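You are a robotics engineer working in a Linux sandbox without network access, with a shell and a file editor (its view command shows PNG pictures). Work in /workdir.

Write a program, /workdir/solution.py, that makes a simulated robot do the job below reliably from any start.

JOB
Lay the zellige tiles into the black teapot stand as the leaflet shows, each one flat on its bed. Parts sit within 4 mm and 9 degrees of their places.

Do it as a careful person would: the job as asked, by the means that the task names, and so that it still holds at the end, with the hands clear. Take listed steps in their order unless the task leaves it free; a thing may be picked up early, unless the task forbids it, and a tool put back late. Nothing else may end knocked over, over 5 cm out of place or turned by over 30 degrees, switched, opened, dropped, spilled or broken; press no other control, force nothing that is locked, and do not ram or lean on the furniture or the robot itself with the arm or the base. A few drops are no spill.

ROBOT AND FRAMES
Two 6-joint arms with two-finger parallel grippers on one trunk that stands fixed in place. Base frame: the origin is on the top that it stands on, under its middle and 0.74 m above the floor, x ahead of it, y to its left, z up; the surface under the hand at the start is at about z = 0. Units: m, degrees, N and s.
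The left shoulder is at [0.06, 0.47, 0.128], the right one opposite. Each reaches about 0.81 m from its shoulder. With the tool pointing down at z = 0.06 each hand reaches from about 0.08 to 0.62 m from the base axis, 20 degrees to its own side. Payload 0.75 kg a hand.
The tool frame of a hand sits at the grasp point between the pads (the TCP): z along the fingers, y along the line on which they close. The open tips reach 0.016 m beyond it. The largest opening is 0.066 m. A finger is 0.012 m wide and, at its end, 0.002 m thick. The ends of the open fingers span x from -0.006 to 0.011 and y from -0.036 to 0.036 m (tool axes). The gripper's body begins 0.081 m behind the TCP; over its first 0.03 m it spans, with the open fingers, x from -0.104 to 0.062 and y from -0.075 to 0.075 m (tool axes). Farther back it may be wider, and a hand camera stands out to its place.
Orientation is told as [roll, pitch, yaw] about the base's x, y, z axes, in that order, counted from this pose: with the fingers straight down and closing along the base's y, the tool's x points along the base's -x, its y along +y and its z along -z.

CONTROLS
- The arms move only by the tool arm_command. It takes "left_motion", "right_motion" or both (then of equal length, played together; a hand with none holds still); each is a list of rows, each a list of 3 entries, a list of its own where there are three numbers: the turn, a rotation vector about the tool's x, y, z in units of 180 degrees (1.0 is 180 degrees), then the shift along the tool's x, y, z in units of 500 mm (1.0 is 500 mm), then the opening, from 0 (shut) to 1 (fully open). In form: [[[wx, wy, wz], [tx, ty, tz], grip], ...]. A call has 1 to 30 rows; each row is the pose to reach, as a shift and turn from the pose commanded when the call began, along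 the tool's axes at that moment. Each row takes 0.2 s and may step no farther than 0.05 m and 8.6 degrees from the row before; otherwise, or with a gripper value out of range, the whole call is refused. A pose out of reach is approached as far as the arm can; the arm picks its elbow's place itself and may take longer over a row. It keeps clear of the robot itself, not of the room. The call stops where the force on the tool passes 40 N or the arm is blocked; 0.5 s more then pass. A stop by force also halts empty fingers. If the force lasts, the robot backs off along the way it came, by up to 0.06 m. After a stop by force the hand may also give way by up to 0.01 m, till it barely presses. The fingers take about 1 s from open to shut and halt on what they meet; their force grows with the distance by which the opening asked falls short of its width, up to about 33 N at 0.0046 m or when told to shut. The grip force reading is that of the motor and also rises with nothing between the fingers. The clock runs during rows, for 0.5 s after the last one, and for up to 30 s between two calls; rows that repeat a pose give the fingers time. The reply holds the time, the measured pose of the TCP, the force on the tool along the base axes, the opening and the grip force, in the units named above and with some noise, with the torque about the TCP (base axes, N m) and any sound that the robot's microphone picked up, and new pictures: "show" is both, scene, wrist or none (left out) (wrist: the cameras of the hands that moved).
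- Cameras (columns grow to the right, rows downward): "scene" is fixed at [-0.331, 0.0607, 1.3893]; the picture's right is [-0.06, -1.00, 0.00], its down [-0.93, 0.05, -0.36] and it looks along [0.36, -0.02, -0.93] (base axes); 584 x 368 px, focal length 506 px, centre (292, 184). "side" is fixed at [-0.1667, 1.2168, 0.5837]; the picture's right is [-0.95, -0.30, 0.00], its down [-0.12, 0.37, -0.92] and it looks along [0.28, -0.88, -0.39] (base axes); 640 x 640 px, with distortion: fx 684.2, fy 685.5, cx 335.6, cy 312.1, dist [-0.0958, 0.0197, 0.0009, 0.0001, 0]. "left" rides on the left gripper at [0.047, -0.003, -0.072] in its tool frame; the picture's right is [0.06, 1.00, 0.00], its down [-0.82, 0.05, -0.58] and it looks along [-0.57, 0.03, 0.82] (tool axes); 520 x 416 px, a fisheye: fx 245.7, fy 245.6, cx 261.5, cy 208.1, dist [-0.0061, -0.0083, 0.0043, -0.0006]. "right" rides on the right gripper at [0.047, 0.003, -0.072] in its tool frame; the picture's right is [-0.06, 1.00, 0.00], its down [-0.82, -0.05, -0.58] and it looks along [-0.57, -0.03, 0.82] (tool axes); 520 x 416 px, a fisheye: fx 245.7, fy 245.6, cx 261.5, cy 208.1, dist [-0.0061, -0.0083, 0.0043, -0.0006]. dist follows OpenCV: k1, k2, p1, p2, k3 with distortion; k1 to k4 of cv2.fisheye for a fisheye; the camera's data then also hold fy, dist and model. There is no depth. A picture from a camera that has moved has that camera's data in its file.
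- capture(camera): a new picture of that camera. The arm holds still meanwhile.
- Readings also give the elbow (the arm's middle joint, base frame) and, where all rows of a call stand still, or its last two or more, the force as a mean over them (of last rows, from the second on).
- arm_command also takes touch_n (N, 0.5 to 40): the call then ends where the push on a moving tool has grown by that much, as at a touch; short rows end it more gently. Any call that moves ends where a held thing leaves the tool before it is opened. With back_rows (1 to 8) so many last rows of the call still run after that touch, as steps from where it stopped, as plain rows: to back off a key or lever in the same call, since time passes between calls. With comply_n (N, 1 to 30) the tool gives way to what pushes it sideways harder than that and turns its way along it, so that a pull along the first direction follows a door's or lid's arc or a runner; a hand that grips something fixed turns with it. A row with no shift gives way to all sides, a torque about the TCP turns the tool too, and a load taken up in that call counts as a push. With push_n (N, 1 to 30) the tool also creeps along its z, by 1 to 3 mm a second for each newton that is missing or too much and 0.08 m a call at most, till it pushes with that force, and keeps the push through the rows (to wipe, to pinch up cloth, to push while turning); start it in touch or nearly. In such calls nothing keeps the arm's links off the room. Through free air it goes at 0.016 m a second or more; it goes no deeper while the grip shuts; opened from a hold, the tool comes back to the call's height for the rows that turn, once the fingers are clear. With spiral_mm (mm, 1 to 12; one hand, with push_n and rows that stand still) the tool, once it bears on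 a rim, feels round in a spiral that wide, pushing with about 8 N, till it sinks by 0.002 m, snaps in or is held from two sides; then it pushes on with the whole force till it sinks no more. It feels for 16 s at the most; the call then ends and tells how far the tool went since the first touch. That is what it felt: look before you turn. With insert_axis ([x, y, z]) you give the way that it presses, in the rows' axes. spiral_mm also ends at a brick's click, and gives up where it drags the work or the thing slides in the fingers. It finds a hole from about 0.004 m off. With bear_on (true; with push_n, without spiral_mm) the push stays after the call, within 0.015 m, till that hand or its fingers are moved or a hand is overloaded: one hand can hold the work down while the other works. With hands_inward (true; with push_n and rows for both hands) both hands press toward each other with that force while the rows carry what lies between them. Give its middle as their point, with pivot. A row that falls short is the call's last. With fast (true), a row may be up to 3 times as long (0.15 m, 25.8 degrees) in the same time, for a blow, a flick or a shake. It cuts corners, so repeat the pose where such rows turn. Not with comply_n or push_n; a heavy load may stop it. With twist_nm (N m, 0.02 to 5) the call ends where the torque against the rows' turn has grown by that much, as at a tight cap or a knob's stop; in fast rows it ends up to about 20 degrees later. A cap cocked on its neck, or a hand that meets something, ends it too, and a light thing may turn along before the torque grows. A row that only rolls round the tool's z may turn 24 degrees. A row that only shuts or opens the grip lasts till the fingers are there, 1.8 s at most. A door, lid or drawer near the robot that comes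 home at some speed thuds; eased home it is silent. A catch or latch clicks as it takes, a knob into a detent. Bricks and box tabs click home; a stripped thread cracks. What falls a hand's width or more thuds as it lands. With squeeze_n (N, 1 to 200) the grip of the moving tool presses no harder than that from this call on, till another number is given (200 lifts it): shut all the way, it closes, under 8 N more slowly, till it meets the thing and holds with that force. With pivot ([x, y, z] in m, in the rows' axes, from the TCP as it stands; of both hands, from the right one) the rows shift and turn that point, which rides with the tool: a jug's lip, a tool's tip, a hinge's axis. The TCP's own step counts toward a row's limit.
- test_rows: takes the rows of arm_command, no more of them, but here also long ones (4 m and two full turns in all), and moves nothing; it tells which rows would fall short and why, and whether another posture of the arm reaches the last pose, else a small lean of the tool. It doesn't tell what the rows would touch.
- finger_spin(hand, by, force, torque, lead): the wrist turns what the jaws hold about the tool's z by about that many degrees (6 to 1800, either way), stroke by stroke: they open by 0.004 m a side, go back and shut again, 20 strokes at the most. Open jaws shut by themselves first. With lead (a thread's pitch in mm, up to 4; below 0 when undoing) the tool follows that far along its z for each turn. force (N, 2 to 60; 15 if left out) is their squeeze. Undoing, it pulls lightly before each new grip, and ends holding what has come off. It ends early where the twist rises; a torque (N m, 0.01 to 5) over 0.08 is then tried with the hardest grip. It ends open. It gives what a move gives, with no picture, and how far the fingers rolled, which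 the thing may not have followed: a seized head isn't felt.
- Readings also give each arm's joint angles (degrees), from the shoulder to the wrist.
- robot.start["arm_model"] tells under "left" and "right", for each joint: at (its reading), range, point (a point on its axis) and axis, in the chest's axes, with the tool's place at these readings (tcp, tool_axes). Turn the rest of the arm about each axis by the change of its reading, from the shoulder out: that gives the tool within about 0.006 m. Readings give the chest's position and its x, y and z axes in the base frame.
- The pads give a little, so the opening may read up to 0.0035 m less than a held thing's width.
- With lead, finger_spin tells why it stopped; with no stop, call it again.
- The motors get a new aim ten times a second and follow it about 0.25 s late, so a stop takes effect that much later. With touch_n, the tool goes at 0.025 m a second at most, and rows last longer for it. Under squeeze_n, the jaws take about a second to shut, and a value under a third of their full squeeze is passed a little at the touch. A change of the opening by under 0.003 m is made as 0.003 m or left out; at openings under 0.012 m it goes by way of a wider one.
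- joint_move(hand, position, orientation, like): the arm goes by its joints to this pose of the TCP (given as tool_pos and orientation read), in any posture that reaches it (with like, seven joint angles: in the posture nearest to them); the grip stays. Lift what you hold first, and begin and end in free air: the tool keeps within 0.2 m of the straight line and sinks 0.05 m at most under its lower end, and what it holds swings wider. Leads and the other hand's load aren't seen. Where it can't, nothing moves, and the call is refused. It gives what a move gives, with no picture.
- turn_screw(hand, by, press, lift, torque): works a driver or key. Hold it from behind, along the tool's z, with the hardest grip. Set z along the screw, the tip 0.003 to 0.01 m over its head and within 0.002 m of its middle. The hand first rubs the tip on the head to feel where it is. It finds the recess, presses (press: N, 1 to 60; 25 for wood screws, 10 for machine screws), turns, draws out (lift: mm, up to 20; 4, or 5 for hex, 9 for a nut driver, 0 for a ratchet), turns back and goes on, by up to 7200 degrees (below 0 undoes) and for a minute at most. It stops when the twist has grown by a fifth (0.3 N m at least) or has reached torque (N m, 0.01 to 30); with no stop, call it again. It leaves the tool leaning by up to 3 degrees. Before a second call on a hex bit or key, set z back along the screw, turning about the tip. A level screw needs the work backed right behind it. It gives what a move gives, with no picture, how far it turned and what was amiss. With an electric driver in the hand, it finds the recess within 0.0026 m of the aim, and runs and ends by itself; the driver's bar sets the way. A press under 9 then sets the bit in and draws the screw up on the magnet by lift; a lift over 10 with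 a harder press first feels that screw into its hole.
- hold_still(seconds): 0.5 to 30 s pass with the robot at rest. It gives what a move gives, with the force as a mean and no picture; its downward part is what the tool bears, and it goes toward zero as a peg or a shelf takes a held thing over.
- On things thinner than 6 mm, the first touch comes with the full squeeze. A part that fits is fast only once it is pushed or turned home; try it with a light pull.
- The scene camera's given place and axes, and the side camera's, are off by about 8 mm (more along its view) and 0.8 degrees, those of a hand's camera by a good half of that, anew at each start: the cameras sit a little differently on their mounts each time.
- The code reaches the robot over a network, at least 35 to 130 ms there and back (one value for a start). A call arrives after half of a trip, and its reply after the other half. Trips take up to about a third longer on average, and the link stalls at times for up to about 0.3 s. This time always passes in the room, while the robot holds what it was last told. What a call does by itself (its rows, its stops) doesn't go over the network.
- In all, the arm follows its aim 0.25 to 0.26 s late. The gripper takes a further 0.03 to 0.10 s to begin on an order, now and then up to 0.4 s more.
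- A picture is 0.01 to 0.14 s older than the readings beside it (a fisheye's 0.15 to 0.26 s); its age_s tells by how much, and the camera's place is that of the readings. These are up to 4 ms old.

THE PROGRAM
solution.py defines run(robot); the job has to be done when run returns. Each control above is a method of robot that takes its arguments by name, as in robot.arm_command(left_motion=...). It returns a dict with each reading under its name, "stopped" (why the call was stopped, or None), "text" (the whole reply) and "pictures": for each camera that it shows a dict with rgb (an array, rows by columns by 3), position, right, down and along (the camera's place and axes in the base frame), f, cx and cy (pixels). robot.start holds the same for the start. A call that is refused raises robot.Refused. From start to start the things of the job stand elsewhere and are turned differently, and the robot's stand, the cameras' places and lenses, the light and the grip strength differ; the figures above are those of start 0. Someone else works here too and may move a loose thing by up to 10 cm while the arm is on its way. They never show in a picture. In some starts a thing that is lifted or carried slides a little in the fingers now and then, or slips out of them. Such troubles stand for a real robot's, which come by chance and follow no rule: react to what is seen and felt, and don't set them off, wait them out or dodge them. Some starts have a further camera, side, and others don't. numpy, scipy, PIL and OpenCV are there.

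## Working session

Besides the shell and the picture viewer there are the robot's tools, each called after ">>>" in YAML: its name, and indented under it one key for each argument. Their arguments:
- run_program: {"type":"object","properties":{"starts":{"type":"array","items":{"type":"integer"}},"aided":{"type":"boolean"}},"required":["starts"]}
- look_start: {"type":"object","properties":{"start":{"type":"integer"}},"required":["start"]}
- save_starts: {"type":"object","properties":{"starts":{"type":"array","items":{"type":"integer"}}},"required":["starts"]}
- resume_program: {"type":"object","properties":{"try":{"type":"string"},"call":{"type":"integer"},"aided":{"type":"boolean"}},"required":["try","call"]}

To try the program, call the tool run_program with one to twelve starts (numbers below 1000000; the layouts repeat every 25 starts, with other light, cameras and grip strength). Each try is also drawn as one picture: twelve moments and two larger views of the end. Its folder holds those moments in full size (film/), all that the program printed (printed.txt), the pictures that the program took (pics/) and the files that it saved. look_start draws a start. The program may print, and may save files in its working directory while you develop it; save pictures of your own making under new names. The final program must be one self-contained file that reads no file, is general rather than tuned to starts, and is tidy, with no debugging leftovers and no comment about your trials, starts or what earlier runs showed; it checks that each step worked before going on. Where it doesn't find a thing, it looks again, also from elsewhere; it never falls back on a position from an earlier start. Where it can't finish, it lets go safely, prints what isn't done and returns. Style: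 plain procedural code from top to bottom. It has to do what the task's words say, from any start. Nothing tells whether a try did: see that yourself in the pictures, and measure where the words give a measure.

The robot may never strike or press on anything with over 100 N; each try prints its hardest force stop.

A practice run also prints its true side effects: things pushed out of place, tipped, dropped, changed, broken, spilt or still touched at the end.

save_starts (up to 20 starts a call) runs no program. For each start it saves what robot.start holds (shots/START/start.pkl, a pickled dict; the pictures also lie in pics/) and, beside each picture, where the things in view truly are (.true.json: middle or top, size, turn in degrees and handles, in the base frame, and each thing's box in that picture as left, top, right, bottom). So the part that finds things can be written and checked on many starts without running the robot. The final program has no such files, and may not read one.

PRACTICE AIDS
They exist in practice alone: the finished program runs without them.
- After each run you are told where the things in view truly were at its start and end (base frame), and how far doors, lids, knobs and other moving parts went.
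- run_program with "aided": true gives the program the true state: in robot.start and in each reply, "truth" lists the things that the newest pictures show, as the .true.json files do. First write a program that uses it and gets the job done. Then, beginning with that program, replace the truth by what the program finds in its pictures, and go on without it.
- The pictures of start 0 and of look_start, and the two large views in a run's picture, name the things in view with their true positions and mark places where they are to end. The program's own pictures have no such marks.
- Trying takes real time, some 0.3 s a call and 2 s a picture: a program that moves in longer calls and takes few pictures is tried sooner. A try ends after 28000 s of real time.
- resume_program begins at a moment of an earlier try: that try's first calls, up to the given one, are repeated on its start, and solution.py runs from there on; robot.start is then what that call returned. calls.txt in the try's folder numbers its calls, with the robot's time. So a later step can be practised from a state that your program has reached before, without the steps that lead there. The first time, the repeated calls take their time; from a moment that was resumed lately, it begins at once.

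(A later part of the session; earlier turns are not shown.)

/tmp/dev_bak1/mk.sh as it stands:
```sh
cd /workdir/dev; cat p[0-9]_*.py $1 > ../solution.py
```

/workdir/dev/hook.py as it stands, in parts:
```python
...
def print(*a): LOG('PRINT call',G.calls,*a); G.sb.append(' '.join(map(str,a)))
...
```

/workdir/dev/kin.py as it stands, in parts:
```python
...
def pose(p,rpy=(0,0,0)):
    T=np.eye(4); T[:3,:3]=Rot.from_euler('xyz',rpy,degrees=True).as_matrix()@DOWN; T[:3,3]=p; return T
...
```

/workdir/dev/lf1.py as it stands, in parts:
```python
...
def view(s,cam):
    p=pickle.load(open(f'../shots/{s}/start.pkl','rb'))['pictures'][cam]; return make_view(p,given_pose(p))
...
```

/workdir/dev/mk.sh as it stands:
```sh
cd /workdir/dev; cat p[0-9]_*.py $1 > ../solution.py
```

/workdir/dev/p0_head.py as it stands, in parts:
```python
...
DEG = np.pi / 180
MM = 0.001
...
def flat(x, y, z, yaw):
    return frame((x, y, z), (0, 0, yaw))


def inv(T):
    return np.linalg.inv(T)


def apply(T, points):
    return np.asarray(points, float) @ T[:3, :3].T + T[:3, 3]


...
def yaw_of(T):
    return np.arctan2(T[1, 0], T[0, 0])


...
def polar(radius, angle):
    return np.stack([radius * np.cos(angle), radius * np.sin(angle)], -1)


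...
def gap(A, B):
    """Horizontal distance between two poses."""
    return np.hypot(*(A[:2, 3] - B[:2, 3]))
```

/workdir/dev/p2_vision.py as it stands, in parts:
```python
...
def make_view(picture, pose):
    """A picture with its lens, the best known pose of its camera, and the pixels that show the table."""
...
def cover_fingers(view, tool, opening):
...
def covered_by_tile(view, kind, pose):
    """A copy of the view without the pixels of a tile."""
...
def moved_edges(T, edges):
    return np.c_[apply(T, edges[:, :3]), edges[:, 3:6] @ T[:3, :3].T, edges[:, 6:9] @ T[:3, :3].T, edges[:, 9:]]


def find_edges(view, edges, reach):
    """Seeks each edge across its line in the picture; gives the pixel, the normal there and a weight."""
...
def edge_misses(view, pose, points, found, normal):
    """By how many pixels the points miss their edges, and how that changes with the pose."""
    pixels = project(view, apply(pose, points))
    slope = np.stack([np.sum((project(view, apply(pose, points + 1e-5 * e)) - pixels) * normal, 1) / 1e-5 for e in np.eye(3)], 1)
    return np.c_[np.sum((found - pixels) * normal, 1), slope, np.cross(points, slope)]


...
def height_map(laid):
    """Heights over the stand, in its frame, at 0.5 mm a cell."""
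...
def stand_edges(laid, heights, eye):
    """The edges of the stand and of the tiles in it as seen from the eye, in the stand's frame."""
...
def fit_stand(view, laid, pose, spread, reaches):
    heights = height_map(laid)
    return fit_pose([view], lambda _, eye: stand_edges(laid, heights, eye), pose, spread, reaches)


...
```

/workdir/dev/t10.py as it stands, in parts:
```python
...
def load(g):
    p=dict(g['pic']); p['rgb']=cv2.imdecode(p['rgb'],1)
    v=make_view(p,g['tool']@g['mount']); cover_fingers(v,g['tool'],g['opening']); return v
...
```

```bash
cd /workdir/dev; cat p8_xfetch.py p9_run.py; cat hook.py inject.py; cat ev.py
```

```text
# ---------------------------------------------------------------- fetching a tile that has fallen

def stray_grips(kind):
    """Each way to pinch a tile: the point between the pads and the line on which they close, in its frame, and the width."""
    grips = []
    for yaw, width, along, _ in GRIPS[kind] + END_GRIPS[kind]:
        shifts = (-6 * MM, 0, 7 * MM) if (yaw, width, along, _) in PETAL_GRIPS else (0,)
        grips += [((along + shift, 0, -depth * MM), (-np.sin(yaw), np.cos(yaw), 0), width) for shift in shifts for depth in (3, 5.5, 8, 10.5, 13)]
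    for side in (1, -1):
        face = [(x, y) for x in np.arange(-3, 4) * 6 * MM for y in np.arange(-3, 4) * 5 * MM
                if cv2.pointPolygonTest(np.float32(OUTLINE[kind]), (x, y), True) > 3 * MM]
        grips += [((x, y, -THICK / 2), (0, 0, side), THICK) for x, y in face]
        if kind == "white":
            grips += [((x * MM, 0, -depth * MM), (0, side, 0), 14 * MM) for x in (-14, 14) for depth in (3, 5.5, 8, 10.5, 13)]
    return grips


def room_map(world, centre):
    """Tells how far points near a centre are from the table, the stand and the known tiles."""
    ground = relief(world, centre)
    rooms = distance_transform_edt(np.arange(60) * MM > ground.heights.T[..., None] + 0.5 * MM, MM)
    return lambda points: map_coordinates(rooms, (points - (*ground.corner, 0)).T / MM, order=1, mode="nearest")


def plan_fetch(world, stray):
    """The grip that keeps the fingers clear of all else and lets the hand set the tile down most nearly flat."""
    room_at, options = room_map(world, stray.pose[:3, 3]), []
    for point, line, width in stray_grips(stray.kind):
        line, off_centre = stray.pose[:3, :3] @ line, np.linalg.norm(np.add(point, (0, 0, THICK / 2)))
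        yaw, lean = np.arctan2(-line[0], line[1]), np.arcsin(np.clip(line[2], -1, 1))
        for pitch, skew in itertools.product(np.arange(-42, 37, 6) * DEG, {0, np.clip(lean, -15 * DEG, 15 * DEG)}):
            if abs(lean - skew) > 50 * DEG:
                continue
            T = pointing_down(*apply(stray.pose, point), yaw, pitch, lean - skew) @ frame((0, 0, 2 * MM))
            in_tile = inv(stray.pose) @ pointing_down(*apply(stray.pose, point), yaw, pitch, lean) @ frame((0, 0, 2 * MM))
            cost = np.interp(slant_of(in_tile) / DEG, (20, 55, 90, 110, 145, 170), (0, 4, 16, 28, 28, 50)) + 2 * abs(pitch) + 4 * abs(lean) + 6 * abs(skew)
            cost += 250 * off_centre + 3 * (abs(point[0]) > 12 * MM) + 3 * (abs(width - 50 * MM) < 6 * MM and stray.kind != "star")
            if slant_of(in_tile) > 95 * DEG and stray.kind != "star":
                # It will be set on edge, where it only stands if it is on a long side.
                cost += 20 * abs(in_tile[0, 2]) / np.hypot(*in_tile[:2, 2] + 1e-9)
            for margin, extra in ((FINGER_ROOM, 0), (4.5 * MM, 2.5)):
                opening = min(width + 2 * margin, FULL_OPENING)
                room = room_at(apply(T, np.concatenate([finger_points(w) for w in (width, (width + opening) / 2, opening)]))).min()
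                if room > 1.5 * MM:
                    options.append(SimpleNamespace(cost=cost + extra + 16 * max(0, 1 - room / (5 * MM)), goal=T, in_tile=in_tile,
                                                   width=width, opening=opening))
    best = None
    for option, arm in itertools.product(sorted(options, key=lambda option: option.cost), world.arms):
        if best is None or option.cost < best.cost:
            cost = option.cost + strain(world, arm, option.goal, option.width)
            if cost < (best.cost if best else np.inf):
                best = SimpleNamespace(**{**vars(option), "cost": cost, "arm": arm})
    return best


def fetch(world, stray):
    """Takes a fallen tile, however it lies, and sets it down in the open."""
    job = plan_fetch(world, stray)
    if job is None:
        raise Setback(f"the {stray.kind} tile lies where the fingers cannot take it")
    arm, goal = job.arm, job.goal
    call_up(world, arm)
    rise(arm, SEARCH_Z)
    arm.task, arm.grip = goal, job.opening / FULL_OPENING
    before = goal @ frame((0, 0, -22 * MM))
    above = shifted(before, z=max(CRUISE_Z - tips_of(before)[2], 18 * MM))
    travel(world, arm, above)
    if not can_reach(arm, [before, goal]):
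        raise Setback(f"the {arm.name} hand cannot get at the {stray.kind} tile")
    settle(arm, before, 2.5 * MM, 2.5 * MM)
    look(arm)
    settle(arm, goal @ frame((0, 0, -9 * MM)), 1.8 * MM, 2 * MM, 6)
    settle(arm, goal, 1.5 * MM, 1 * MM, 6)
    set_opening(arm, 0)
    if not -7 * MM < arm.opening - job.width < 7 * MM:
        raise Setback(f"the fingers did not close on the {stray.kind} tile")
    arm.load = SimpleNamespace(kind=stray.kind, width=arm.opening + 1.5 * MM, gripped=None, pose=inv(job.in_tile))
    look(arm)
    rise(arm, max(CRUISE_Z, tips_of(goal)[2] + 30 * MM))
    put_down(world, arm)
    arm.task = None


SEARCH_Z = 0.09


def look_round(world, kind, spot):
    """Pictures of a place from above and from four sides, until the tiles of the kind are accounted for."""
    arm = min(world.arms, key=lambda arm: np.linalg.norm(spot - arm.shoulder[:2]))
    call_up(world, arm)
    rise(arm, SEARCH_Z)
    arm.grip, views = 1.0, []
    bearing = np.arctan2(*(spot - arm.shoulder[:2])[::-1])
    goals = [safely(world, arm, pointing_down(*spot, 0.16, bearing + turn * DEG)) for turn in (0, -100)]
    for goal in goals + [facing(world, arm, spot, SEARCH_Z, turn * DEG) for turn in (-135, -45, 45, 135)]:
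        travel(world, arm, goal)
        view = look(arm)
        note_tiles(world, view)
        if unaccounted(world, kind) <= 0:
            break
        fit = fit_stand(view, list(world.laid.values()), world.stand, [3 * MM] * 3 + [0.7 * DEG] * 3, (6, 4, 2.5, 1.5))
        if fit.share > 0.45 and fit.count > 150:
            view.pose = world.stand @ inv(fit.pose) @ view.pose
        views.append(view)
    return views


def rescue(world, kind, spot, follow=True):
    """Looks for a missing tile round a place and fetches it if it does not lie flat in the open; tells whether it was found."""
    views = look_round(world, kind, spot)
    if unaccounted(world, kind) <= 0:
        return True
    evidences = [weigh(world, view, kind, spot, 0.22, MM) for view in views]
    strays = [fit_stray(world, evidences, kind, place) for place in itertools.islice(suspects(evidences, spot, 0.12), 3)]
    stray = max(strays, key=lambda stray: max(stray.score, 0) * stray.share)
    if stray.share < 0.3 or stray.score < 3e-4:
        return False
    if follow and np.linalg.norm(stray.pose[:2, 3] - spot) > 45 * MM:
        return rescue(world, kind, stray.pose[:2, 3], False)
    world.mishap = stray.pose[:2, 3]
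    for slot in SLOTS[kind]:
        error = inv(world.stand @ slot_pose(slot)) @ stray.pose
        if slot not in world.laid and np.linalg.norm(error[:3, 3]) < 3.2 * MM and tilt_of(error) < 6 * DEG and abs(wrap(yaw_of(error), SYMMETRY[kind])) < 8 * DEG:
            world.laid[slot] = (kind, slot_pose(slot))
            return True
    fetch(world, stray)
    return True

# ---------------------------------------------------------------- the job

def unaccounted(world, kind):
    return len(SLOTS[kind]) - sum(slot in world.laid for slot in SLOTS[kind]) - sum(tile.kind == kind for tile in world.loose)


def survey(world, kinds):
    """Looks over the table until every tile of these kinds is known; gives the pictures."""
    views = []
    for stops in SURVEYS:
        for arm in sorted(world.arms, key=lambda arm: -gap(tool_pose(arm), resting_pose(arm))):
            for x, y, yaw in stops:
                goal = pointing_down(x, y * arm.side, 0.28, yaw * DEG * arm.side)
                if any(unaccounted(world, kind) > 0 for kind in kinds) and in_range(arm, goal) and clearance(world, goal) > 20 * MM:
                    call_up(world, arm)
                    rise(arm)
                    arm.grip = 1.0
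                    travel(world, arm, goal)
                    views.append(look(arm))
                    note_tiles(world, views[-1])
    return views


def search(world, kind):
    """Looks for a missing tile round the place of the last mishap, then all over the table."""
    spot, world.mishap = world.mishap, None
    if spot is not None and rescue(world, kind, spot):
        return
    views = survey(world, [kind])
    if unaccounted(world, kind) > 0:
        places = suspects([weigh(world, view, kind, (0.25, 0), 0.8, 2 * MM) for view in views], (0.25, 0), 0.7)
        if not any(rescue(world, kind, place[:2]) for place in itertools.islice(places, 3)):
            raise Setback(f"a {kind} tile cannot be found")


def recover(world):
    """After a setback: empties the hand, and looks at the mosaic if the hand was near it."""
    arm = max(world.arms, key=lambda arm: gap(tool_pose(arm), resting_pose(arm)))
    spot = tips_of(tool_pose(arm))[:2]
    at_stand = np.linalg.norm(spot - world.stand[:2, 3]) < STAND_RADIUS + 40 * MM
    if arm.task is not None:
        world.failed.append((arm, arm.task))
        arm.task, world.mishap = None, spot
    play(arm, [arm.aim] * 2)
    if arm.load and arm.opening < 5 * MM:
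        arm.load = None
    if not arm.load:
        set_opening(arm, min(max(arm.opening + 8 * MM, 20 * MM), FULL_OPENING))
    with contextlib.suppress(Setback):
        rise(arm, 0.08)
    jump(arm, joints_for(arm, safely(world, arm, pointing_down(*spot, 0.1, yaw_of(tool_pose(arm) @ DOWN)))))
    if arm.load:
        if at_stand:
            look_at_stand(world, arm, 0)
        put_down(world, arm)
        arm.task = None
    arm.grip = 1.0
    if at_stand:
        inspect(world)


def next_kind(world):
    return next((kind for kind, slots in SLOTS.items() if any(slot not in world.laid for slot in slots)), None)


def advance(world, kind):
    """Brings one tile of the kind to its slot or nearer to it."""
    job = plan(world, kind)
    if job is None:
        world.loose = [tile for tile in world.loose if tile.kind != kind]
        return search(world, kind)
    if take(world, job):
        (lay if job.direct else put_down)(world, job.arm)
    job.arm.task = None


def run(robot):
    world = set_up(robot)
    survey(world, SLOTS)
    troubled, record, patience = False, 0, 30
    while patience > 0:
        kind, missing = next_kind(world), [kind for kind in SLOTS if unaccounted(world, kind) > 0]
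        try:
            if troubled:
                recover(world)
                troubled = False
            elif missing and world.mishap is not None:
                search(world, missing[0])
            elif kind is None:
                inspect(world)
                if next_kind(world) is None:
                    break
            else:
                world.mishap = None
                advance(world, kind)
        except (Setback, robot.Refused) as setback:
            print(setback)
            troubled = True
        record, patience = max(record, len(world.laid)), 30 if len(world.laid) > record else patience - 1
    for arm in world.arms:
        rise(arm)
        travel(world, arm, resting_pose(arm))

# ======== dev hooks
import pickle,time,traceback,io,builtins
np.set_printoptions(precision=1,suppress=True,linewidth=200)
G=SimpleNamespace(log=[],pics=[],world=None,n=0,calls=0,truth=None,sb=[])
def LOG(*a): G.log.append(' '.join(str(x) for x in a))
def print(*a): LOG('PRINT call',G.calls,*a); G.sb.append(' '.join(map(str,a)))
def tw(T): return twist_of(T)*[1000,1000,1000,1/DEG,1/DEG,1/DEG]
def _wrap(name,post=None,pre=None):
    f=globals()[name]
    def g(*a,**k):
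        if pre: pre(*a,**k)
        o=f(*a,**k)
        if post: post(o,*a,**k)
        return o
    globals()[name]=g
def _look(v,arm):
    p=dict(arm.reply['pictures'][arm.name]); p['rgb']=cv2.imencode('.png',np.asarray(p['rgb'],np.uint8))[1]
    w=G.world; v.idx=len(G.pics); v.pose0=v.pose; G.truth=arm.reply.get('truth')
    G.pics.append(dict(pic=p,tool=tool_pose(arm),mount=arm.mount,opening=arm.opening,arm=arm.name,truth=arm.reply.get('truth'),time=arm.reply['time'],fits=[],call=G.calls,
        laid=dict(w.laid) if w else {},stand=w.stand if w else None,leaflet=w.leaflet if w else None,load=(arm.load.kind,arm.load.pose) if arm.load else None))
    LOG(f'  pic {v.idx} call {G.calls} t={arm.reply["time"]:.0f} {arm.name} tips',tips_of(tool_pose(arm))*1000,'open',round(arm.opening*1000,1))
_wrap('look',_look)
class Spy:
    def __init__(s,r): s.r=r; s.start=r.start; s.Refused=r.Refused
    def __getattr__(s,n):
        def f(**k):
            o=getattr(s.r,n)(**k); G.calls+=1
            if o.get('stopped'): LOG('  STOP call',G.calls,o['stopped'],'|',{k:v for k,v in o.items() if 'tool_pos' in k or 'grip_w' in k})
            for key,v in o.items():
                if any(x in key for x in ('sound','heard','microphone','short','reach')) and (n!='test_rows' or 'short' in key): LOG('  NOTE call',G.calls,key,str(v)[:140])
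            return o
        return f
_wrap('fit_offsets',lambda o,w,s:LOG('   offsets miss',np.array(o)) if len(s)>9 else None)
def _su(w,r): G.world=w; LOG('setup',[a.offsets/DEG for a in w.arms],tw(w.stand),tw(w.leaflet))
_wrap('set_up',_su)
_fp=fit_pose
def fit_pose(views,edges_at,pose,*a,**k):
    o=_fp(views,edges_at,pose,*a,**k); G.last=o
    for view in views:
        if G.world is not None and hasattr(view,'idx'):
            e=moved_edges(view.pose0@inv(view.pose)@o.pose,edges_at(o.pose,apply(inv(o.pose),view.pose[:3,3])))[:,:3].astype(np.float32)
            F=G.pics[view.idx]['fits']; F.append(((o.pose,o.share,o.count),e))
    return o
_wrap('survey',lambda o,w,*a:LOG('survey',{k:sum(t.kind==k for t in w.loose) for k in OUTLINE}))
_wrap('plan',lambda j,w,k:LOG('PLAN',k,None if j is None else f'{j.arm.name} cost {j.cost:.1f} {j.tile.pose[:3,3]*1000} yaw {yaw_of(j.tile.pose)/DEG:.0f} w {j.width*1000:.0f} pitch {180-tilt_of(j.upright)/DEG:.0f} lean {np.linalg.norm(turn_of(inv(j.upright)@j.in_tile))/DEG:.0f} direct {j.direct} room {room_from_robot(j.tile.pose@j.in_tile,min(j.width+.015,.066))*1000:.0f}'))
_wrap('take',lambda o,w,j:LOG(' take',o,tw(j.arm.load.pose@j.upright) if o else '',round(j.arm.opening*1000,1)))
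def _h0(v,arm): G.h=arm.load.pose
def _h1(o,v,arm):
    f=[x for x in G.pics[v.idx]['fits'] if np.allclose(x[0][0],tool_pose(arm)@arm.load.pose)][0]; n=len(G.pics[v.idx]['fits']); G.pics[v.idx]['fits']=[f]
    LOG('   held d',tw(frame(-FINGERTIPS)@arm.load.pose@inv(G.h)@frame(FINGERTIPS)),f'{f[0][1]:.2f} n{n}','tile',(tool_pose(arm)@arm.load.pose)[:3,3]*1000)
_wrap('see_held',_h1,_h0)
_wrap('see_stand',lambda o,w,v,e,s:LOG('   stand d',tw(inv(e)@o),round(G.last.share,2),round(G.last.count)))
_wrap('look_at_stand',lambda o,w,*a:LOG('   look_at_stand',tw(w.stand),round(G.last.share,2),round(G.last.count)))
_wrap('best_stopover',lambda o,*a:LOG(' stopover',None if o is None else (tips_of(o)*1000,round(slant_of(o)/DEG),round(tilt_of(o@a[1].load.pose)/DEG))))
_wrap('recover',None,lambda *a:LOG('RECOVER'))
_wrap('inspect',lambda o,w:LOG('INSPECTED',len(w.laid),truth_errors(G.truth) if G.truth else ''))
_st=settle
def settle(arm,goal,across,up,*a):
    c=G.calls; o=_st(arm,goal,across,up,*a); LOG('    settle z',round(tips_of(goal)[2]*1000,1),is_near(tool_pose(arm),goal,1.7*across,1.7*up),G.calls-c,o*[1000,1000,1000,1/DEG,1/DEG,1/DEG],'F',arm.reply[arm.name+'_force']); return o
def truth_errors(tr,only=None):
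    st=[t for t in tr if 'stand' in t['name']]
    if not st: return
    S=flat(*st[0]['centre'][:2],0,yaw_of(G.world.stand)+wrap(st[0]['yaw']*DEG-yaw_of(G.world.stand),EIGHTH)); out=[]
    for t in tr:
        if 'tile' not in t['name']: continue
        P=inv(S)@flat(*t['centre'],t['yaw']*DEG)
        if np.hypot(*P[:2,3])>0.12: continue
        k={'star':'star','peta':'blue','diam':'white'}[t['name'][:4]]
        sl=min(SLOTS[k]+(SLOTS['green'] if k=='blue' else []),key=lambda s:gap(slot_pose(s),P)); E=inv(slot_pose(sl))@P
        if only is None or only==sl: out.append(f"{t['name'][0]}({E[0,3]*1000:.1f},{E[1,3]*1000:.1f},{wrap(yaw_of(E),SYMMETRY[k])/DEG:.0f}d,z{t['centre'][2]*1000:.0f},t{t['tilt']})")
    return ' '.join(out)
_wrap('is_seated',lambda o,w,vs,kind,slot:LOG(' SEATED',len(vs),o,kind,round(slot[1]/DEG),tw(inv(slot_pose(slot))@G.last.pose),f'{G.last.share:.2f} {G.last.count:.0f}',truth_errors(G.truth,slot) if G.truth else ''))
_wrap('search',None,lambda w,k:LOG('SEARCH',k,w.mishap))
_wrap('rescue',lambda o,*a:LOG(' rescue ->',o),lambda w,k,s,*a:LOG(' rescue',k,np.array(s)*1000))
def near_truth(c):
    T=[t for g in G.pics[-6:] for t in (g['truth'] or []) if 'tile' in t['name']]
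    if not T: return ''
    st=[t for g in G.pics[-6:] for t in g['truth'] if 'stand' in t['name']]
    off=np.r_[np.array(st[-1]['centre'][:2])-G.world.stand[:2,3],0] if st else 0
    t=min(T[::-1],key=lambda t:np.linalg.norm(t['centre']-off-c)); return f"truth {t['name'][:4]} err {(c+off-t['centre'])*1000} tilt {t['tilt']}"
def _fs(o,w,ev,kind,place):
    c=apply(o.pose,(0,0,-THICK/2)); LOG('   stray',kind,c*1000,f'r {gap(frame(c),G.world.stand)*1000:.0f} tilt {tilt_of(o.pose)/DEG:.0f} score {o.score*1e6:.0f} share {o.share:.2f}',near_truth(c) if o.share>.3 else '')
    w=G.world; G.pics[-1].setdefault('strays',[]).append(dict(kind=kind,pose=o.pose,share=o.share,n=len(ev),place=place,loose=[(t.kind,t.pose) for t in w.loose]))
_wrap('fit_stray',_fs)
_wrap('plan_fetch',lambda j,w,s:(LOG('FETCH',None if j is None else f'{j.arm.name} cost {j.cost:.1f} w {j.width*1000:.0f} open {j.opening*1000:.0f} tool {slant_of(j.goal)/DEG:.0f} slant {slant_of(j.in_tile)/DEG:.0f} at {tips_of(j.in_tile)*1000}'),G.pics[-1].update(fetch=(s.kind,s.pose))))
_wrap('put_down',None,lambda w,a:LOG(' put_down opening',round(a.opening*1000,1)))
_pl=play
def play(arm,aims,**k):
    try: return _pl(arm,aims,**k)
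    except Setback: LOG('  PLAYFAIL q-aim',(arm.q-aims[-1])/DEG,'q',arm.q/DEG,len(aims),arm.reply['text'][:100].replace('\n',' ')); raise
_run=run
def run(robot):
    t0=time.process_time()
    try: _run(Spy(robot))
    except BaseException: LOG(traceback.format_exc()); builtins.print(traceback.format_exc()[-400:])
    finally:
        open('log.txt','w').write('\n'.join(G.log)+'\n'); pickle.dump(G.pics,open('pics.pkl','wb'))
        builtins.print('laid',len(G.world.laid) if G.world else None,'cpu',round(time.process_time()-t0),'setbacks',len(G.sb))

# ======== dev: injected drops
MODE='__MODE__'
G.rng=None; G.drops=0; G.last_dropped=-1
class Done(BaseException): pass
_lay=lay
def lay(world,arm):
    if G.rng is None: G.rng=np.random.default_rng(int(abs(world.robot.start['left_tool_pos'][0]*1e4+world.robot.start['right_tool_pos'][1]*1e5)))
    rng,load=G.rng,arm.load
    if MODE=='star':
        if G.drops>=5: _lay(world,arm); inspect(world); raise Done()
    elif G.last_dropped==len(world.laid) or rng.random()>(0.5 if load.kind=='white' else 0.35) or G.drops>=7: return _lay(world,arm)
    G.drops+=1; G.last_dropped=len(world.laid)
    for _ in range(300):
        u=rng.random()
        if u<0.25:
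            free=[s for s in SLOTS[load.kind] if s not in world.laid]; slot=free[rng.integers(len(free))]
            goal=world.stand@slot_pose(slot,12*MM*rng.random(),48*MM)@flat(0,0,0,rng.normal()*.15)@inv(load.pose)
        else:
            p=world.stand[:2,3]+polar(0.125*np.sqrt(rng.random()) if u<.6 else rng.uniform(.098,.125),rng.random()*6.28)
            goal=flat(*p,0.066+0.015*rng.random(),rng.random()*6.28)@inv(load.pose)
        way=goal[:2,3]-tool_pose(arm)[:2,3]; way/=np.linalg.norm(way)
        if all(strain(world,arm,shifted(goal,*(d*way)),load.width)<2 for d in (-.09,0,.05)): break
    arm.task=goal; LOG('INJECT',load.kind,'r',round(gap(goal,world.stand)*1000))
    if rng.random()<0.3: travel(world,arm,goal); arm.grip=min(1,(load.width+0.014)/0.066); play(arm,[arm.aim]*3)
    else:
        travel(world,arm,shifted(goal,*(-0.09*way)))
        aims=rows_between(arm,arm.aim,aim_for(arm,joints_for(arm,shifted(goal,*(0.05*way)))),32*MM)
        rows=as_rows(arm,aims); k=max(0,round(len(aims)*0.09/0.14)-1)
        for r in rows[arm.name+'_motion'][k:]: r[2]=min(1,(load.width+0.014)/0.066)
        arm.grip=r[2]
        take_readings(arm,arm.robot.arm_command(**rows)); arm.aim=aims[-1]
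        if arm.reply['stopped']: arm.aim=arm.q-(arm.lag_rising+arm.lag_falling)/2
    arm.load=None
    raise Setback('injected')
_run0=_run
def _run(robot):
    try: _run0(robot)
    except Done: pass
import glob,re,sys
for d in sorted(sum((glob.glob('/workdir/runs/'+p) for p in sys.argv[1:]),[])):
    print('==',d[14:]); best=None; pic=0; line=''
    def flush():
        global best,line
        if best: line+=' | '+best[1]; best=None
    for l in open(d+'/log.txt').read().split('\n'):
        m=re.match(r'  pic (\d+)',l)
        if m: flush(); pic=int(m.group(1))
        m=re.match(r'   stray \w+ \[(.*?)\] r (\d+) tilt (\d+) score (-?\d+) share (\S+) ?(.*)',l)
        if m:
            v=max(int(m.group(4)),0)*float(m.group(5)); t=re.search(r'err \[(.*?)\] tilt (\d+)',m.group(6))
            s=f'p{pic} r{m.group(2)} t{m.group(3)} {m.group(4)}/{m.group(5)}'+(f' (T{t.group(2)} e{max(abs(float(x)) for x in t.group(1).split()):.0f})' if t else '')
            if best is None or v>best[0]: best=(v,s)
            continue
        if l.startswith('INJECT'): flush(); print(line); line=l.replace('INJECT ','INJ ')
        elif l.startswith('FETCH'): flush(); line+=' F['+re.sub(r'(left|right) cost |open \d+ | at .*','',l[6:])+']'
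        elif l.startswith(' put_down') and 'F[' in line[-50:]: line+=' o'+l.split()[-1]
        elif l.startswith('PRINT') and 'injected' not in l: flush(); line+='\n    !c'+re.sub(r'stopped in row.*left the tool.*','SLIP',l[11:])[:75]
        elif 'Traceback' in l: line+=' TRACEBACK'
    flush(); print(line)
```

```bash
cd /workdir/dev; cat vw.py; ls -la --time-style=full-iso ../runs | tail -32; grep -n -B14 -A3 "stand is not where" ../runs/025_start30/log.txt | cut -c1-170 | head -60
```

```text
"""vw.py run:idx[,idx..] ...  [-c crop] shows pictures with the last fits drawn"""
from dl import *
args=[a for a in sys.argv[1:] if a[0]!='-']; crop='-c' in sys.argv; raw='-r' in sys.argv
ims=[]
for a in args:
    r,ii=a.split(':'); d=glob.glob(f'../runs/{r}')[0]; P=pickle.load(open(d+'/pics.pkl','rb'))
    for i in map(int,ii.split(',')):
        g=P[i]; p=dict(g['pic']); p['rgb']=cv2.imdecode(p['rgb'],1)
        v=make_view(p,g['tool']@g['mount']); cover_fingers(v,g['tool'],g['opening'])
        sc=3 if crop else 1.2
        im=draw(v,[],sc)
        for k,(o,e) in enumerate([] if raw else g['fits'][-2:]): draw(v,e,sc,im,[(0,0,255),(255,0,255)][k])
        if crop: im=im[90*3:290*3,160*3:360*3].copy()
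        cv2.putText(im,f"{r} {i%len(P)} "+' '.join(f'{o[1]:.2f}/{o[2]:.0f}' for o,e in g['fits'][-3:]),(3,20),0,.55,(0,255,255),1)
        ims.append(im)
sheet(ims,min(len(ims),2 if len(ims)<=4 else 3))
drwxr-xr-x  4 agent agent 4096 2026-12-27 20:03:10.751855835 +0000 020_start16
drwxr-xr-x  4 agent agent 4096 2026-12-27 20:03:10.751855835 +0000 020_start3
drwxr-xr-x  4 agent agent 4096 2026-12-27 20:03:08.999855761 +0000 020_start4
drwxr-xr-x  4 agent agent 4096 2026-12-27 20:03:35.019856858 +0000 020_start6
drwxr-xr-x  4 agent agent 4096 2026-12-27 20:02:48.767854908 +0000 020_start8
drwxr-xr-x  4 agent agent 4096 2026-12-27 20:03:15.747856046 +0000 020_start9
drwxr-xr-x  4 agent agent 4096 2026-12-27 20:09:51.231872726 +0000 021_start26
drwxr-xr-x  4 agent agent 4096 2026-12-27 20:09:28.951871787 +0000 021_start27
drwxr-xr-x  4 agent agent 4096 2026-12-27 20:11:45.687877554 +0000 021_start28
drwxr-xr-x  4 agent agent 4096 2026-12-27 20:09:38.023872169 +0000 021_start30
drwxr-xr-x  4 agent agent 4096 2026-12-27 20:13:03.391880831 +0000 021_start31
drwxr-xr-x  4 agent agent 4096 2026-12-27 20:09:24.067871581 +0000 021_start34
drwxr-xr-x  4 agent agent 4096 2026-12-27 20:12:14.995878790 +0000 021_start36
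drwxr-xr-x  4 agent agent 4096 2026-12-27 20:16:36.971889840 +0000 021_start38
drwxr-xr-x  4 agent agent 4096 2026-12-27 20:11:11.491876112 +0000 021_start42
drwxr-xr-x  4 agent agent 4096 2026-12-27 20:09:21.772665224 +0000 021_start43
drwxr-xr-x  4 agent agent 4096 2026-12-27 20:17:29.815892069 +0000 022_start0
drwxr-xr-x  4 agent agent 4096 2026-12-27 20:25:59.871913582 +0000 023_start26
drwxr-xr-x  4 agent agent 4096 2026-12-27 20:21:54.531903234 +0000 023_start27
drwxr-xr-x  4 agent agent 4096 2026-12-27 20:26:10.759914041 +0000 023_start30
drwxr-xr-x  4 agent agent 4096 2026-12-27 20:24:04.479908715 +0000 023_start31
drwxr-xr-x  4 agent agent 4096 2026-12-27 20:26:29.195914819 +0000 023_start34
drwxr-xr-x  4 agent agent 4096 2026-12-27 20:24:54.939910843 +0000 023_start43
drwxr-xr-x  4 agent agent 4096 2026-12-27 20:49:57.651974225 +0000 024_start13
drwxr-xr-x  4 agent agent 4096 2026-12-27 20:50:25.567975403 +0000 024_start26
drwxr-xr-x  4 agent agent 4096 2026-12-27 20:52:16.659980088 +0000 024_start52
drwxr-xr-x  4 agent agent 4096 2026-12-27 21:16:28.988041345 +0000 025_start30
drwxr-xr-x  4 agent agent 4096 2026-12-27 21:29:10.376073459 +0000 025_start33
drwxr-xr-x  4 agent agent 4096 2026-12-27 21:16:12.116040633 +0000 025_start38
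drwxr-xr-x  4 agent agent 4096 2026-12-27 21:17:22.944043621 +0000 025_start43
drwxr-xr-x  4 agent agent 4096 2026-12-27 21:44:22.052111912 +0000 025_start56
drwxr-xr-x  4 agent agent 4096 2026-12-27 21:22:24.256056330 +0000 025_start59
456-    settle z 21.5 True 0 [-0.3 -1.6 -0.6 -0.3  0.  -0.1] F [0.4, -1.0, 2.6]
457-    settle z 8.5 True 1 [ 0.1 -1.1 -0.2 -0.8 -0.4 -0.2] F [0.4, 2.5, 1.1]
458- take True [-0.4  0.  -0.2  0.  -0.6  0. ] 21.2
459-  pic 152 call 693 t=1052 left tips [243.7  84.1  58.7] open 21.2
460-   held d [-0.1 -0.1  0.  -0.  -0.1  0.1] 0.66 n6 tile [242.8  81.8  67.8]
461-   stand d [-0.1 -0.2  0.9 -0.5  0.2  0. ] 0.45 332
462-    settle z 47.2 True 1 [-0.4 -0.2 -0.3 -0.1  0.3  0.4] F [0.7, -0.9, 3.1]
463-    settle z 37.9 True 1 [-0.4 -0.2  0.8 -0.6  0.   0.3] F [0.8, -1.2, 2.3]
464-  pic 153 call 696 t=1056 left tips [243.   85.8  36.9] open 21.2
465-   held d [-0.1  0.1 -0.   0.1  0.2 -0.1] 0.66 n6 tile [242.1  83.3  46. ]
466-   stand d [-0.2  0.3  0.1  0.1 -0.1  0. ] 0.4 270
467-    settle z 37.4 True 2 [-0.3  0.2 -0.4  0.3  0.5 -0.1] F [1.2, -4.7, -2.3]
468-  pic 154 call 699 t=1060 left tips [244.2  90.6  37.9] open 21.2
469-   held d [-0.  -0.  -0.   0.   0.   0.1] 0.64 n6 tile [243.3  88.2  47.1]
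470:PRINT call 699 the stand is not where it was
471-RECOVER
472-  pic 155 call 705 t=1067 left tips [256.5 135.  131.7] open 21.2
473-   look_at_stand [258.1 132.7   0.    0.    0.    4.3] 0.62 450
```

```bash
cd /workdir/dev; python vw.py 025_start30:152,154 025_start38:195,223; for r in 020_start* ; do :; done; for d in ../runs/020_start*; do echo $d $(grep "stand d" $d/log.txt | awk '{print $(NF-1)}' | sort -n | head -4 | tr '\n' ' ') '|' $(grep "SEATED" $d/log.txt | sed 's/.*\] \([0-9.]*\) [0-9]* .*/\1/' | sort -n | head -4 | tr '\n' ' '); done
```

```text
../runs/020_start1 0.46 0.48 0.5 0.51 | 0.71 0.72 0.74 0.74
../runs/020_start10 0.47 0.48 0.49 0.49 | 0.73 0.75 0.80 0.80
../runs/020_start11 0.41 0.43 0.45 0.45 | 0.66 0.72 0.76 0.77
../runs/020_start13 |
../runs/020_start14 0.44 0.45 0.46 0.46 | 0.58 0.58 0.68 0.68
../runs/020_start15 0.48 0.51 0.52 0.54 | 0.63 0.70 0.75 0.75
../runs/020_start16 0.54 0.55 0.57 0.57 | 0.75 0.77 0.78 0.85
../runs/020_start3 0.45 0.47 0.48 0.49 | 0.66 0.75 0.76 0.77
../runs/020_start4 0.53 0.53 0.53 0.56 | 0.73 0.75 0.75 0.78
../runs/020_start6 0.43 0.46 0.46 0.46 | 0.72 0.77 0.83 0.83
../runs/020_start8 0.55 0.57 0.59 0.6 | 0.74 0.75 0.75 0.81
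../runs/020_start9 0.49 0.5 0.52 0.52 | 0.74 0.75 0.77 0.79
```

View /workdir/dev/v.png

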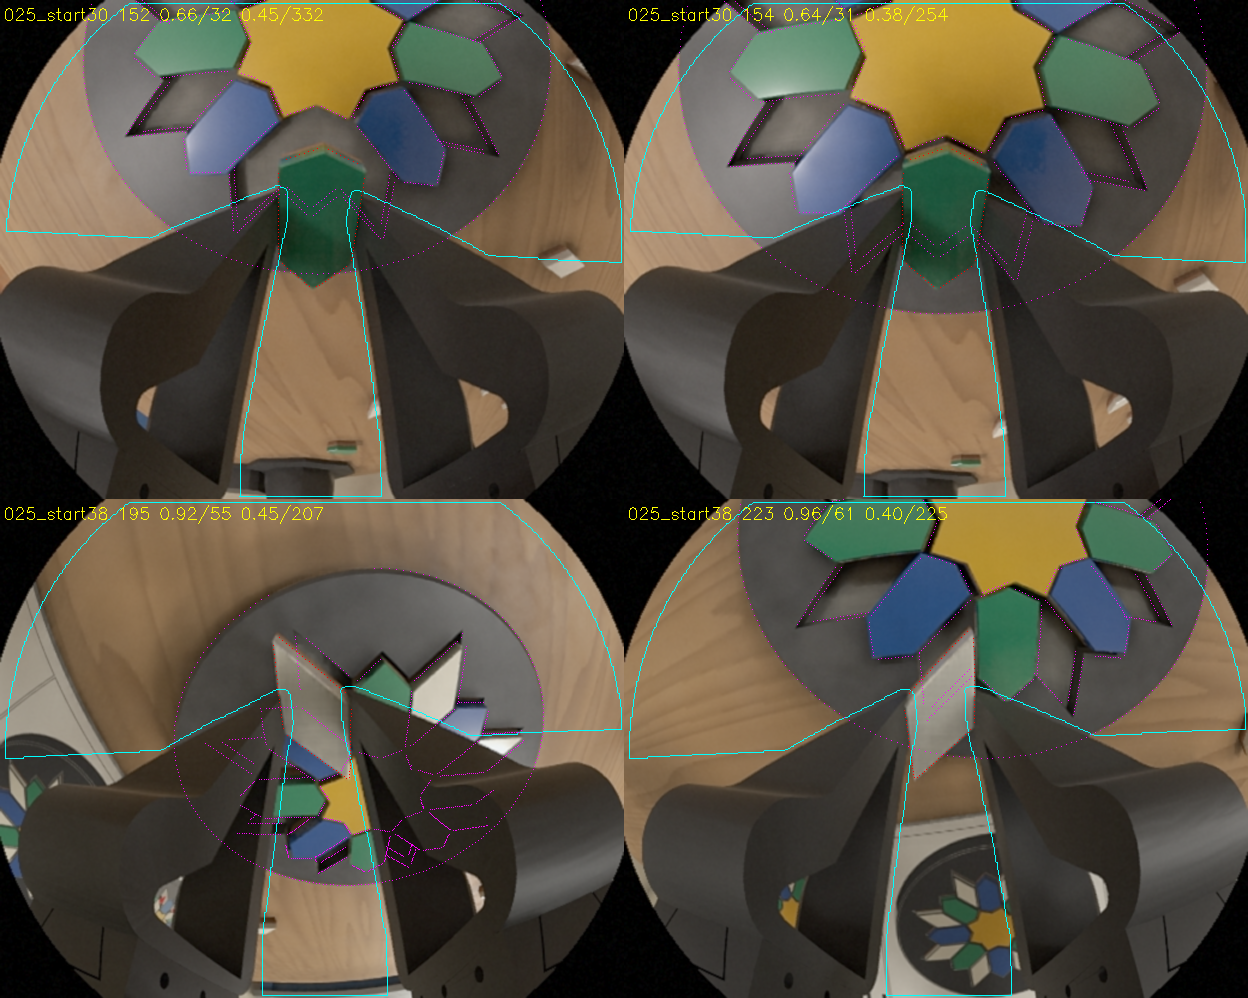

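```bash
cd /workdir/dev; cat dl.py; cat > t23.py <<'EOF'
from dl import *
rng=np.random.default_rng(0)
def shares(view,laid,pose):
    h=height_map(laid); e=stand_edges(laid,h,apply(inv(pose),view.pose[:3,3]))
    if len(e)<6: return 0,0,0
    found,normal,strength,usable=find_edges(view,moved_edges(pose,e),1.5)
    miss=edge_misses(view,pose,e[:,:3],found,normal)[:,0]
    m=(strength>.2)/(1+(miss/.75)**4); w=e[:,9]
    return m.sum()/max(usable.sum(),1),(m*w).sum()/max((usable*w).sum(),1),(m*w).sum()
good=[];bad=[]
for d in sorted(glob.glob('../runs/020_start*')+glob.glob('../runs/025_start3[08]')):
    P=pickle.load(open(d+'/pics.pkl','rb'))
    c=[g for g in P if g['load'] and g['stand'] is not None and len(g['fits'])==2 and g['fits'][1][0][2]>60]
    c.sort(key=lambda g:g['fits'][1][0][1])
    for g in c[:8]+c[8::8]:
        p=dict(g['pic']); p['rgb']=cv2.imdecode(p['rgb'],1)
        v=make_view(p,g['tool']@g['mount']); cover_fingers(v,g['tool'],g['opening'])
        v=covered_by_tile(v,g['load'][0],g['fits'][0][0][0]); laid=list(g['laid'].values()); S=g['fits'][1][0][0]
        good.append(shares(v,laid,S))
        for slack in (6e-3,2e-3):
            E=S@flat(*polar(rng.uniform(.004,.05),rng.uniform(0,7)),0,rng.normal()*10*DEG)
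            f=fit_stand(v,laid,E,[2*slack,2*slack,1.5*MM,.7*DEG,.7*DEG,2*DEG],np.geomspace(slack/.5e-3,1.5,5))
            if gap(f.pose,S)>1.5e-3 or abs(yaw_of(inv(S)@f.pose))>1.5*DEG: bad.append((*shares(v,laid,f.pose),gap(f.pose,S)*1000,yaw_of(inv(S)@f.pose)/DEG))
good=np.array(good);bad=np.array(bad); np.set_printoptions(precision=2,suppress=True)
print(len(good),np.percentile(good,[0,2,10,50],axis=0)); print(len(bad),np.percentile(bad[:,:3],[50,90,98,100],axis=0)); print(bad[np.argsort(-bad[:,1])[:10]])
EOF
sh mk.sh; time python t23.py
```

```text
import pickle, json, time, sys, os
_d=os.path.dirname(os.path.abspath(__file__))
import glob
for _f in sorted(glob.glob(_d+'/p[0-9]_*.py')): exec(compile(open(_f).read(),_f,'exec'))
np.set_printoptions(precision=2,suppress=True,linewidth=200)
import kin
def draw(view,edges_world,sc=2,im=None,col=(0,0,255),gam=.7):
    if im is None:
        im=cv2.resize(view.rgb[:,:,::-1],None,fx=sc,fy=sc,interpolation=cv2.INTER_CUBIC); im=(255*(np.clip(im,0,255)/255.)**gam).astype(np.uint8)
        m=cv2.resize(view.clear,None,fx=sc,fy=sc,interpolation=cv2.INTER_NEAREST)
        cs,_=cv2.findContours(m,cv2.RETR_LIST,cv2.CHAIN_APPROX_NONE); cv2.drawContours(im,cs,-1,(255,255,0),1)
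    if len(edges_world):
        for u in project(view,edges_world[:,:3]):
            cv2.circle(im,tuple(int(round(v)) for v in (u+.5)*sc-.5),1 if sc>2 else 0,col,-1)
    return im
def sheet(ims,cols,name='v.png'):
    H=max(i.shape[0] for i in ims);W=max(i.shape[1] for i in ims)
    ims=[np.pad(i,((0,H-i.shape[0]),(0,W-i.shape[1]),(0,0))) for i in ims]
    while len(ims)%cols: ims.append(np.zeros_like(ims[0]))
    cv2.imwrite(_d+'/'+name,np.vstack([np.hstack(ims[i:i+cols]) for i in range(0,len(ims),cols)]))
def scatter(xs,ys,xr,yr,title='',cs=None,W=330,H=330,grid=(.5,.5)):
    im=np.full((H,W,3),255,np.uint8); X=lambda x:int((x-xr[0])/(xr[1]-xr[0])*W); Y=lambda y:int(H-(y-yr[0])/(yr[1]-yr[0])*H)
    for g in np.arange(np.ceil(xr[0]/grid[0])*grid[0],xr[1],grid[0]): cv2.line(im,(X(g),0),(X(g),H),(120,)*3 if abs(g)<1e-6 else (225,)*3)
    for g in np.arange(np.ceil(yr[0]/grid[1])*grid[1],yr[1],grid[1]): cv2.line(im,(0,Y(g)),(W,Y(g)),(120,)*3 if abs(g)<1e-6 else (225,)*3)
    pal=[(200,0,0),(0,0,220),(0,150,0),(0,160,200),(160,0,160)]
    for i,(x,y) in enumerate(zip(xs,ys)): cv2.circle(im,(X(x),Y(y)),2,pal[0 if cs is None else int(cs[i])%5],-1)
    cv2.putText(im,title,(3,14),0,.5,(0,0,0),1); cv2.rectangle(im,(0,0),(W-1,H-1),0); return im
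179 [[  0.38   0.5  104.21]
 [  0.4    0.55 122.07]
 [  0.45   0.6  137.84]
 [  0.54   0.69 183.4 ]]
334 [[  0.04   0.04  12.4 ]
 [  0.1    0.11  31.75]
 [  0.25   0.37  94.17]
 [  0.41   0.46 204.39]]
[[  0.41   0.46 204.39   2.33  -2.18]
 [  0.23   0.45  93.84   0.07 -10.64]
 [  0.24   0.44  98.55   0.02  17.58]
 [  0.28   0.41  94.49   0.82   6.22]
 [  0.28   0.39  87.05   4.09  -2.93]
 [  0.4    0.38  94.42   2.16   0.93]
 [  0.31   0.37  89.88   2.98   1.89]
 [  0.22   0.37  96.56   0.02 -13.43]
 [  0.28   0.36 122.48   1.68   2.21]
 [  0.17   0.33  72.47   0.64   5.64]]
real	0m45.811s
user	0m45.633s
sys	0m0.335s
```

```bash
cd /workdir/dev; grep -n -B12 -A12 "PRINT call 76" ../runs/025_start38/log.txt | cut -c1-190; grep -n -B3 "no clear way" ../runs/02[0-5]*/log.txt | cut -c1-200 | head -30
```

```text
20-  pic 15 call 53 t=98 right tips [ 279.6 -309.7  284.1] open 65.9
21-  pic 16 call 56 t=103 right tips [ 277.3 -520.5  280.5] open 65.9
22-  pic 17 call 61 t=112 left tips [279.5 102.7 280.9] open 65.9
23-  pic 18 call 64 t=116 left tips [279.4 309.5 279.5] open 65.9
24-  pic 19 call 67 t=121 left tips [278.8 519.6 281.1] open 65.9
25-survey {'star': 1, 'blue': 4, 'green': 4, 'white': 8}
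26-PLAN star left cost 0.4 [137.5 102.5  15.9] yaw 23 w 50 pitch 0 lean 0 direct True room 58
27-  pic 20 call 70 t=128 left tips [136.6 101.   49.8] open 65.9
28-    settle z 23.0 True 1 [ 0.4  0.4  0.1 -0.  -0.   0.2] F [-0.3, -0.1, 2.1]
29-  pic 21 call 73 t=131 left tips [136.6 101.2  22.7] open 65.9
30-    settle z 18.9 True 0 [ 0.3  0.5 -3.8 -0.1 -0.  -0. ] F [-0.7, -0.7, 2.1]
31-    settle z 4.9 True 2 [-0.8  1.5 -0.3  0.2 -0.1 -0. ] F [-0.8, 3.0, 0.1]
32:PRINT call 76 the fingers did not close on the star tile
33-RECOVER
34-SEARCH star [0.1 0.1]
35- rescue star [137.5  99.3]
36-  pic 22 call 83 t=143 left tips [138.3  99.9 161.2] open 65.9
37- rescue -> True
38-PLAN star left cost 0.0 [137.4 102.3  16.2] yaw 23 w 50 pitch 0 lean 0 direct True room 64
39-  pic 23 call 86 t=146 left tips [137.6 102.8  48.1] open 65.9
40-    settle z 23.2 True 1 [-1.3 -0.4  1.   0.1 -0.  -0.3] F [0.6, 0.0, 2.1]
41-  pic 24 call 89 t=148 left tips [138.3 102.3  22.1] open 65.9
42-    settle z 18.9 True 0 [-0.9 -0.5 -3.2  0.1 -0.  -0.4] F [0.7, -0.7, 2.5]
43-    settle z 4.9 True 1 [-0.7 -0.1 -0.5  0.1  0.2  0.1] F [0.4, -0.3, 0.7]
44- take True [ 0.3 -0.   0.1  0.   0.2  0. ] 50.3
../runs/021_start26/log.txt-79-    travel(world, arm, safely(world, arm, pointing_down(*spot, 0.18, yaw)))
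../runs/021_start26/log.txt-80-    ~~~~~~^^^^^^^^^^^^^^^^^^^^^^^^^^^^^^^^^^^^^^^^^^^^^^^^^^^^^^^^^^^^^^^^^
../runs/021_start26/log.txt-81-  File "solution.py", line 662, in travel
../runs/021_start26/log.txt:82:    raise Setback(f"the {arm.name} arm has no clear way")
../runs/021_start26/log.txt:83:<run_path>.Setback: the right arm has no clear way
--
../runs/021_start27/log.txt-42-    travel(world, arm, goal)
../runs/021_start27/log.txt-43-    ~~~~~~^^^^^^^^^^^^^^^^^^
../runs/021_start27/log.txt-44-  File "solution.py", line 662, in travel
../runs/021_start27/log.txt:45:    raise Setback(f"the {arm.name} arm has no clear way")
../runs/021_start27/log.txt:46:<run_path>.Setback: the left arm has no clear way
--
../runs/021_start28/log.txt-138-  NOTE call 206 right hand would fall short row 27, 28 (row 27: joint 6 at its end (1 is at the shoulder); short by 0.002 m and 32.0 degrees; another posture of the arm
../runs/021_start28/log.txt-139-  NOTE call 207 right hand would fall short row 18, 19, 20, 21, 22, 23, 24, 25, 26, 27, 28, 29, 30 (row 18: joint 6 at its end (1 is at the shoulder); short by 0.001 m 
../runs/021_start28/log.txt-140-  NOTE call 208 right hand would fall short row 19, 20, 21, 22, 23, 24, 25, 26, 27, 28, 29, 30 (row 19: joint 6 at its end (1 is at the shoulder); short by 0.002 m and 
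../runs/021_start28/log.txt:141:PRINT call 208 the right arm has no clear way
--
../runs/021_start28/log.txt-149-  NOTE call 221 right hand would fall short row 26 (row 26: joint 6 at its end (1 is at the shoulder); short by 0.001 m and 91.0 degrees; another posture of the arm rea
../runs/021_start28/log.txt-150-  NOTE call 222 right hand would fall short row 23, 24, 25, 26 (row 23: joint 6 at its end (1 is at the shoulder); short by 0.001 m and 91.0 degrees; another posture of
../runs/021_start28/log.txt-151-  NOTE call 223 right hand would fall short row 26, 27, 28, 29 (row 26: joint 6 at its end (1 is at the shoulder); short by 0.001 m and 91.0 degrees; another posture of
../runs/021_start28/log.txt:152:PRINT call 223 the right arm has no clear way
--
../runs/021_start28/log.txt-157-  NOTE call 230 right hand would fall short row 26 (row 26: joint 6 at its end (1 is at the shoulder); short by 0.003 m and 89.0 degrees; another posture of the arm rea
../runs/021_start28/log.txt-158-  NOTE call 231 right hand would fall short row 23, 24, 25, 26 (row 23: joint 6 at its end (1 is at the shoulder); short by 0.003 m and 89.0 degrees; another posture of
../runs/021_start28/log.txt-159-  NOTE call 232 right hand would fall short row 26, 27, 28, 29 (row 26: joint 6 at its end (1 is at the shoulder); short by 0.001 m and 90.0 degrees; another posture of
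../runs/021_start28/log.txt:160:PRINT call 232 the right arm has no clear way
--
../runs/021_start28/log.txt-190-  NOTE call 270 right hand would fall short row 23, 24, 25, 26, 27, 28, 29, 30 (row 23: joint 6 at its end (1 is at the shoulder); short by 0.004 m and 160.0 degrees; a
../runs/021_start28/log.txt-191-  NOTE call 271 right hand would fall short row 27, 28, 29, 30 (row 27: joint 6 at its end (1 is at the shoulder); short by 0.001 m and 152.0 degrees; another posture o
../runs/021_start28/log.txt-192-  NOTE call 272 right hand would fall short row 26, 27, 28, 29, 30 (row 26: joint 6 at its end (1 is at the shoulder); short by 0.001 m and 152.0 degrees; another postu
```

```bash
cd /workdir/dev; sed -n 74,80p ../runs/025_start38/calls.txt | cut -c1-250; python vw.py -c 025_start38:21,22,23,24; grep -n -B4 "no clear way" ../runs/02[45]*/log.txt | cut -c1-260 | head -30
```

```text
74 132.0 s arm_command
75 133.2 s arm_command
76 134.8 s arm_command
77 135.8 s arm_command
78 137.3 s arm_command
79 139.7 s arm_command
80 140.6 s joint_move
../runs/025_start33/log.txt-246-  NOTE call 377 right hand would fall short row 18 (row 18: the arm would meet the robot's body; short by 0.006 m and 2.0 degrees; no clear posture reaches the last pose from here; it 
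../runs/025_start33/log.txt-247-  NOTE call 378 right hand would fall short row 19 (row 19: the arm would meet the robot's body; short by 0.005 m and 2.0 degrees; no clear posture reaches the last pose from here; it 
../runs/025_start33/log.txt-248-  NOTE call 379 right hand would fall short row 23 (row 23: the arm would meet the robot's body; short by 0.004 m and 0.0 degrees; no clear posture reaches the last pose from here; it 
../runs/025_start33/log.txt-249-  NOTE call 380 right hand would fall short row 27 (row 27: the arm would meet the robot's body; short by 0.004 m and 0.0 degrees; no clear posture reaches the last pose from here; it 
../runs/025_start33/log.txt:250:PRINT call 380 the right arm has no clear way
--
../runs/025_start38/log.txt-906-  NOTE call 1252 right hand would fall short row 30 (row 30: the arm would meet the robot's body; short by 0.016 m and 1.0 degrees; no clear posture reaches the last pose from here)
../runs/025_start38/log.txt-907-  NOTE call 1253 right hand would fall short row 30 (row 30: the arm would meet the robot's body; short by 0.016 m and 1.0 degrees; no clear posture reaches the last pose from here)
../runs/025_start38/log.txt-908-  NOTE call 1254 right hand would fall short row 28, 29 (row 28: the arm would meet the robot's body; short by 0.004 m and 1.0 degrees; no clear posture reaches the last pose from here)
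../runs/025_start38/log.txt-909-  NOTE call 1255 right hand would fall short row 24, 25 (row 24: the arm would meet the robot's body; short by 0.006 m and 3.0 degrees; no clear posture reaches the last pose from here)
../runs/025_start38/log.txt:910:PRINT call 1255 the right arm has no clear way
```

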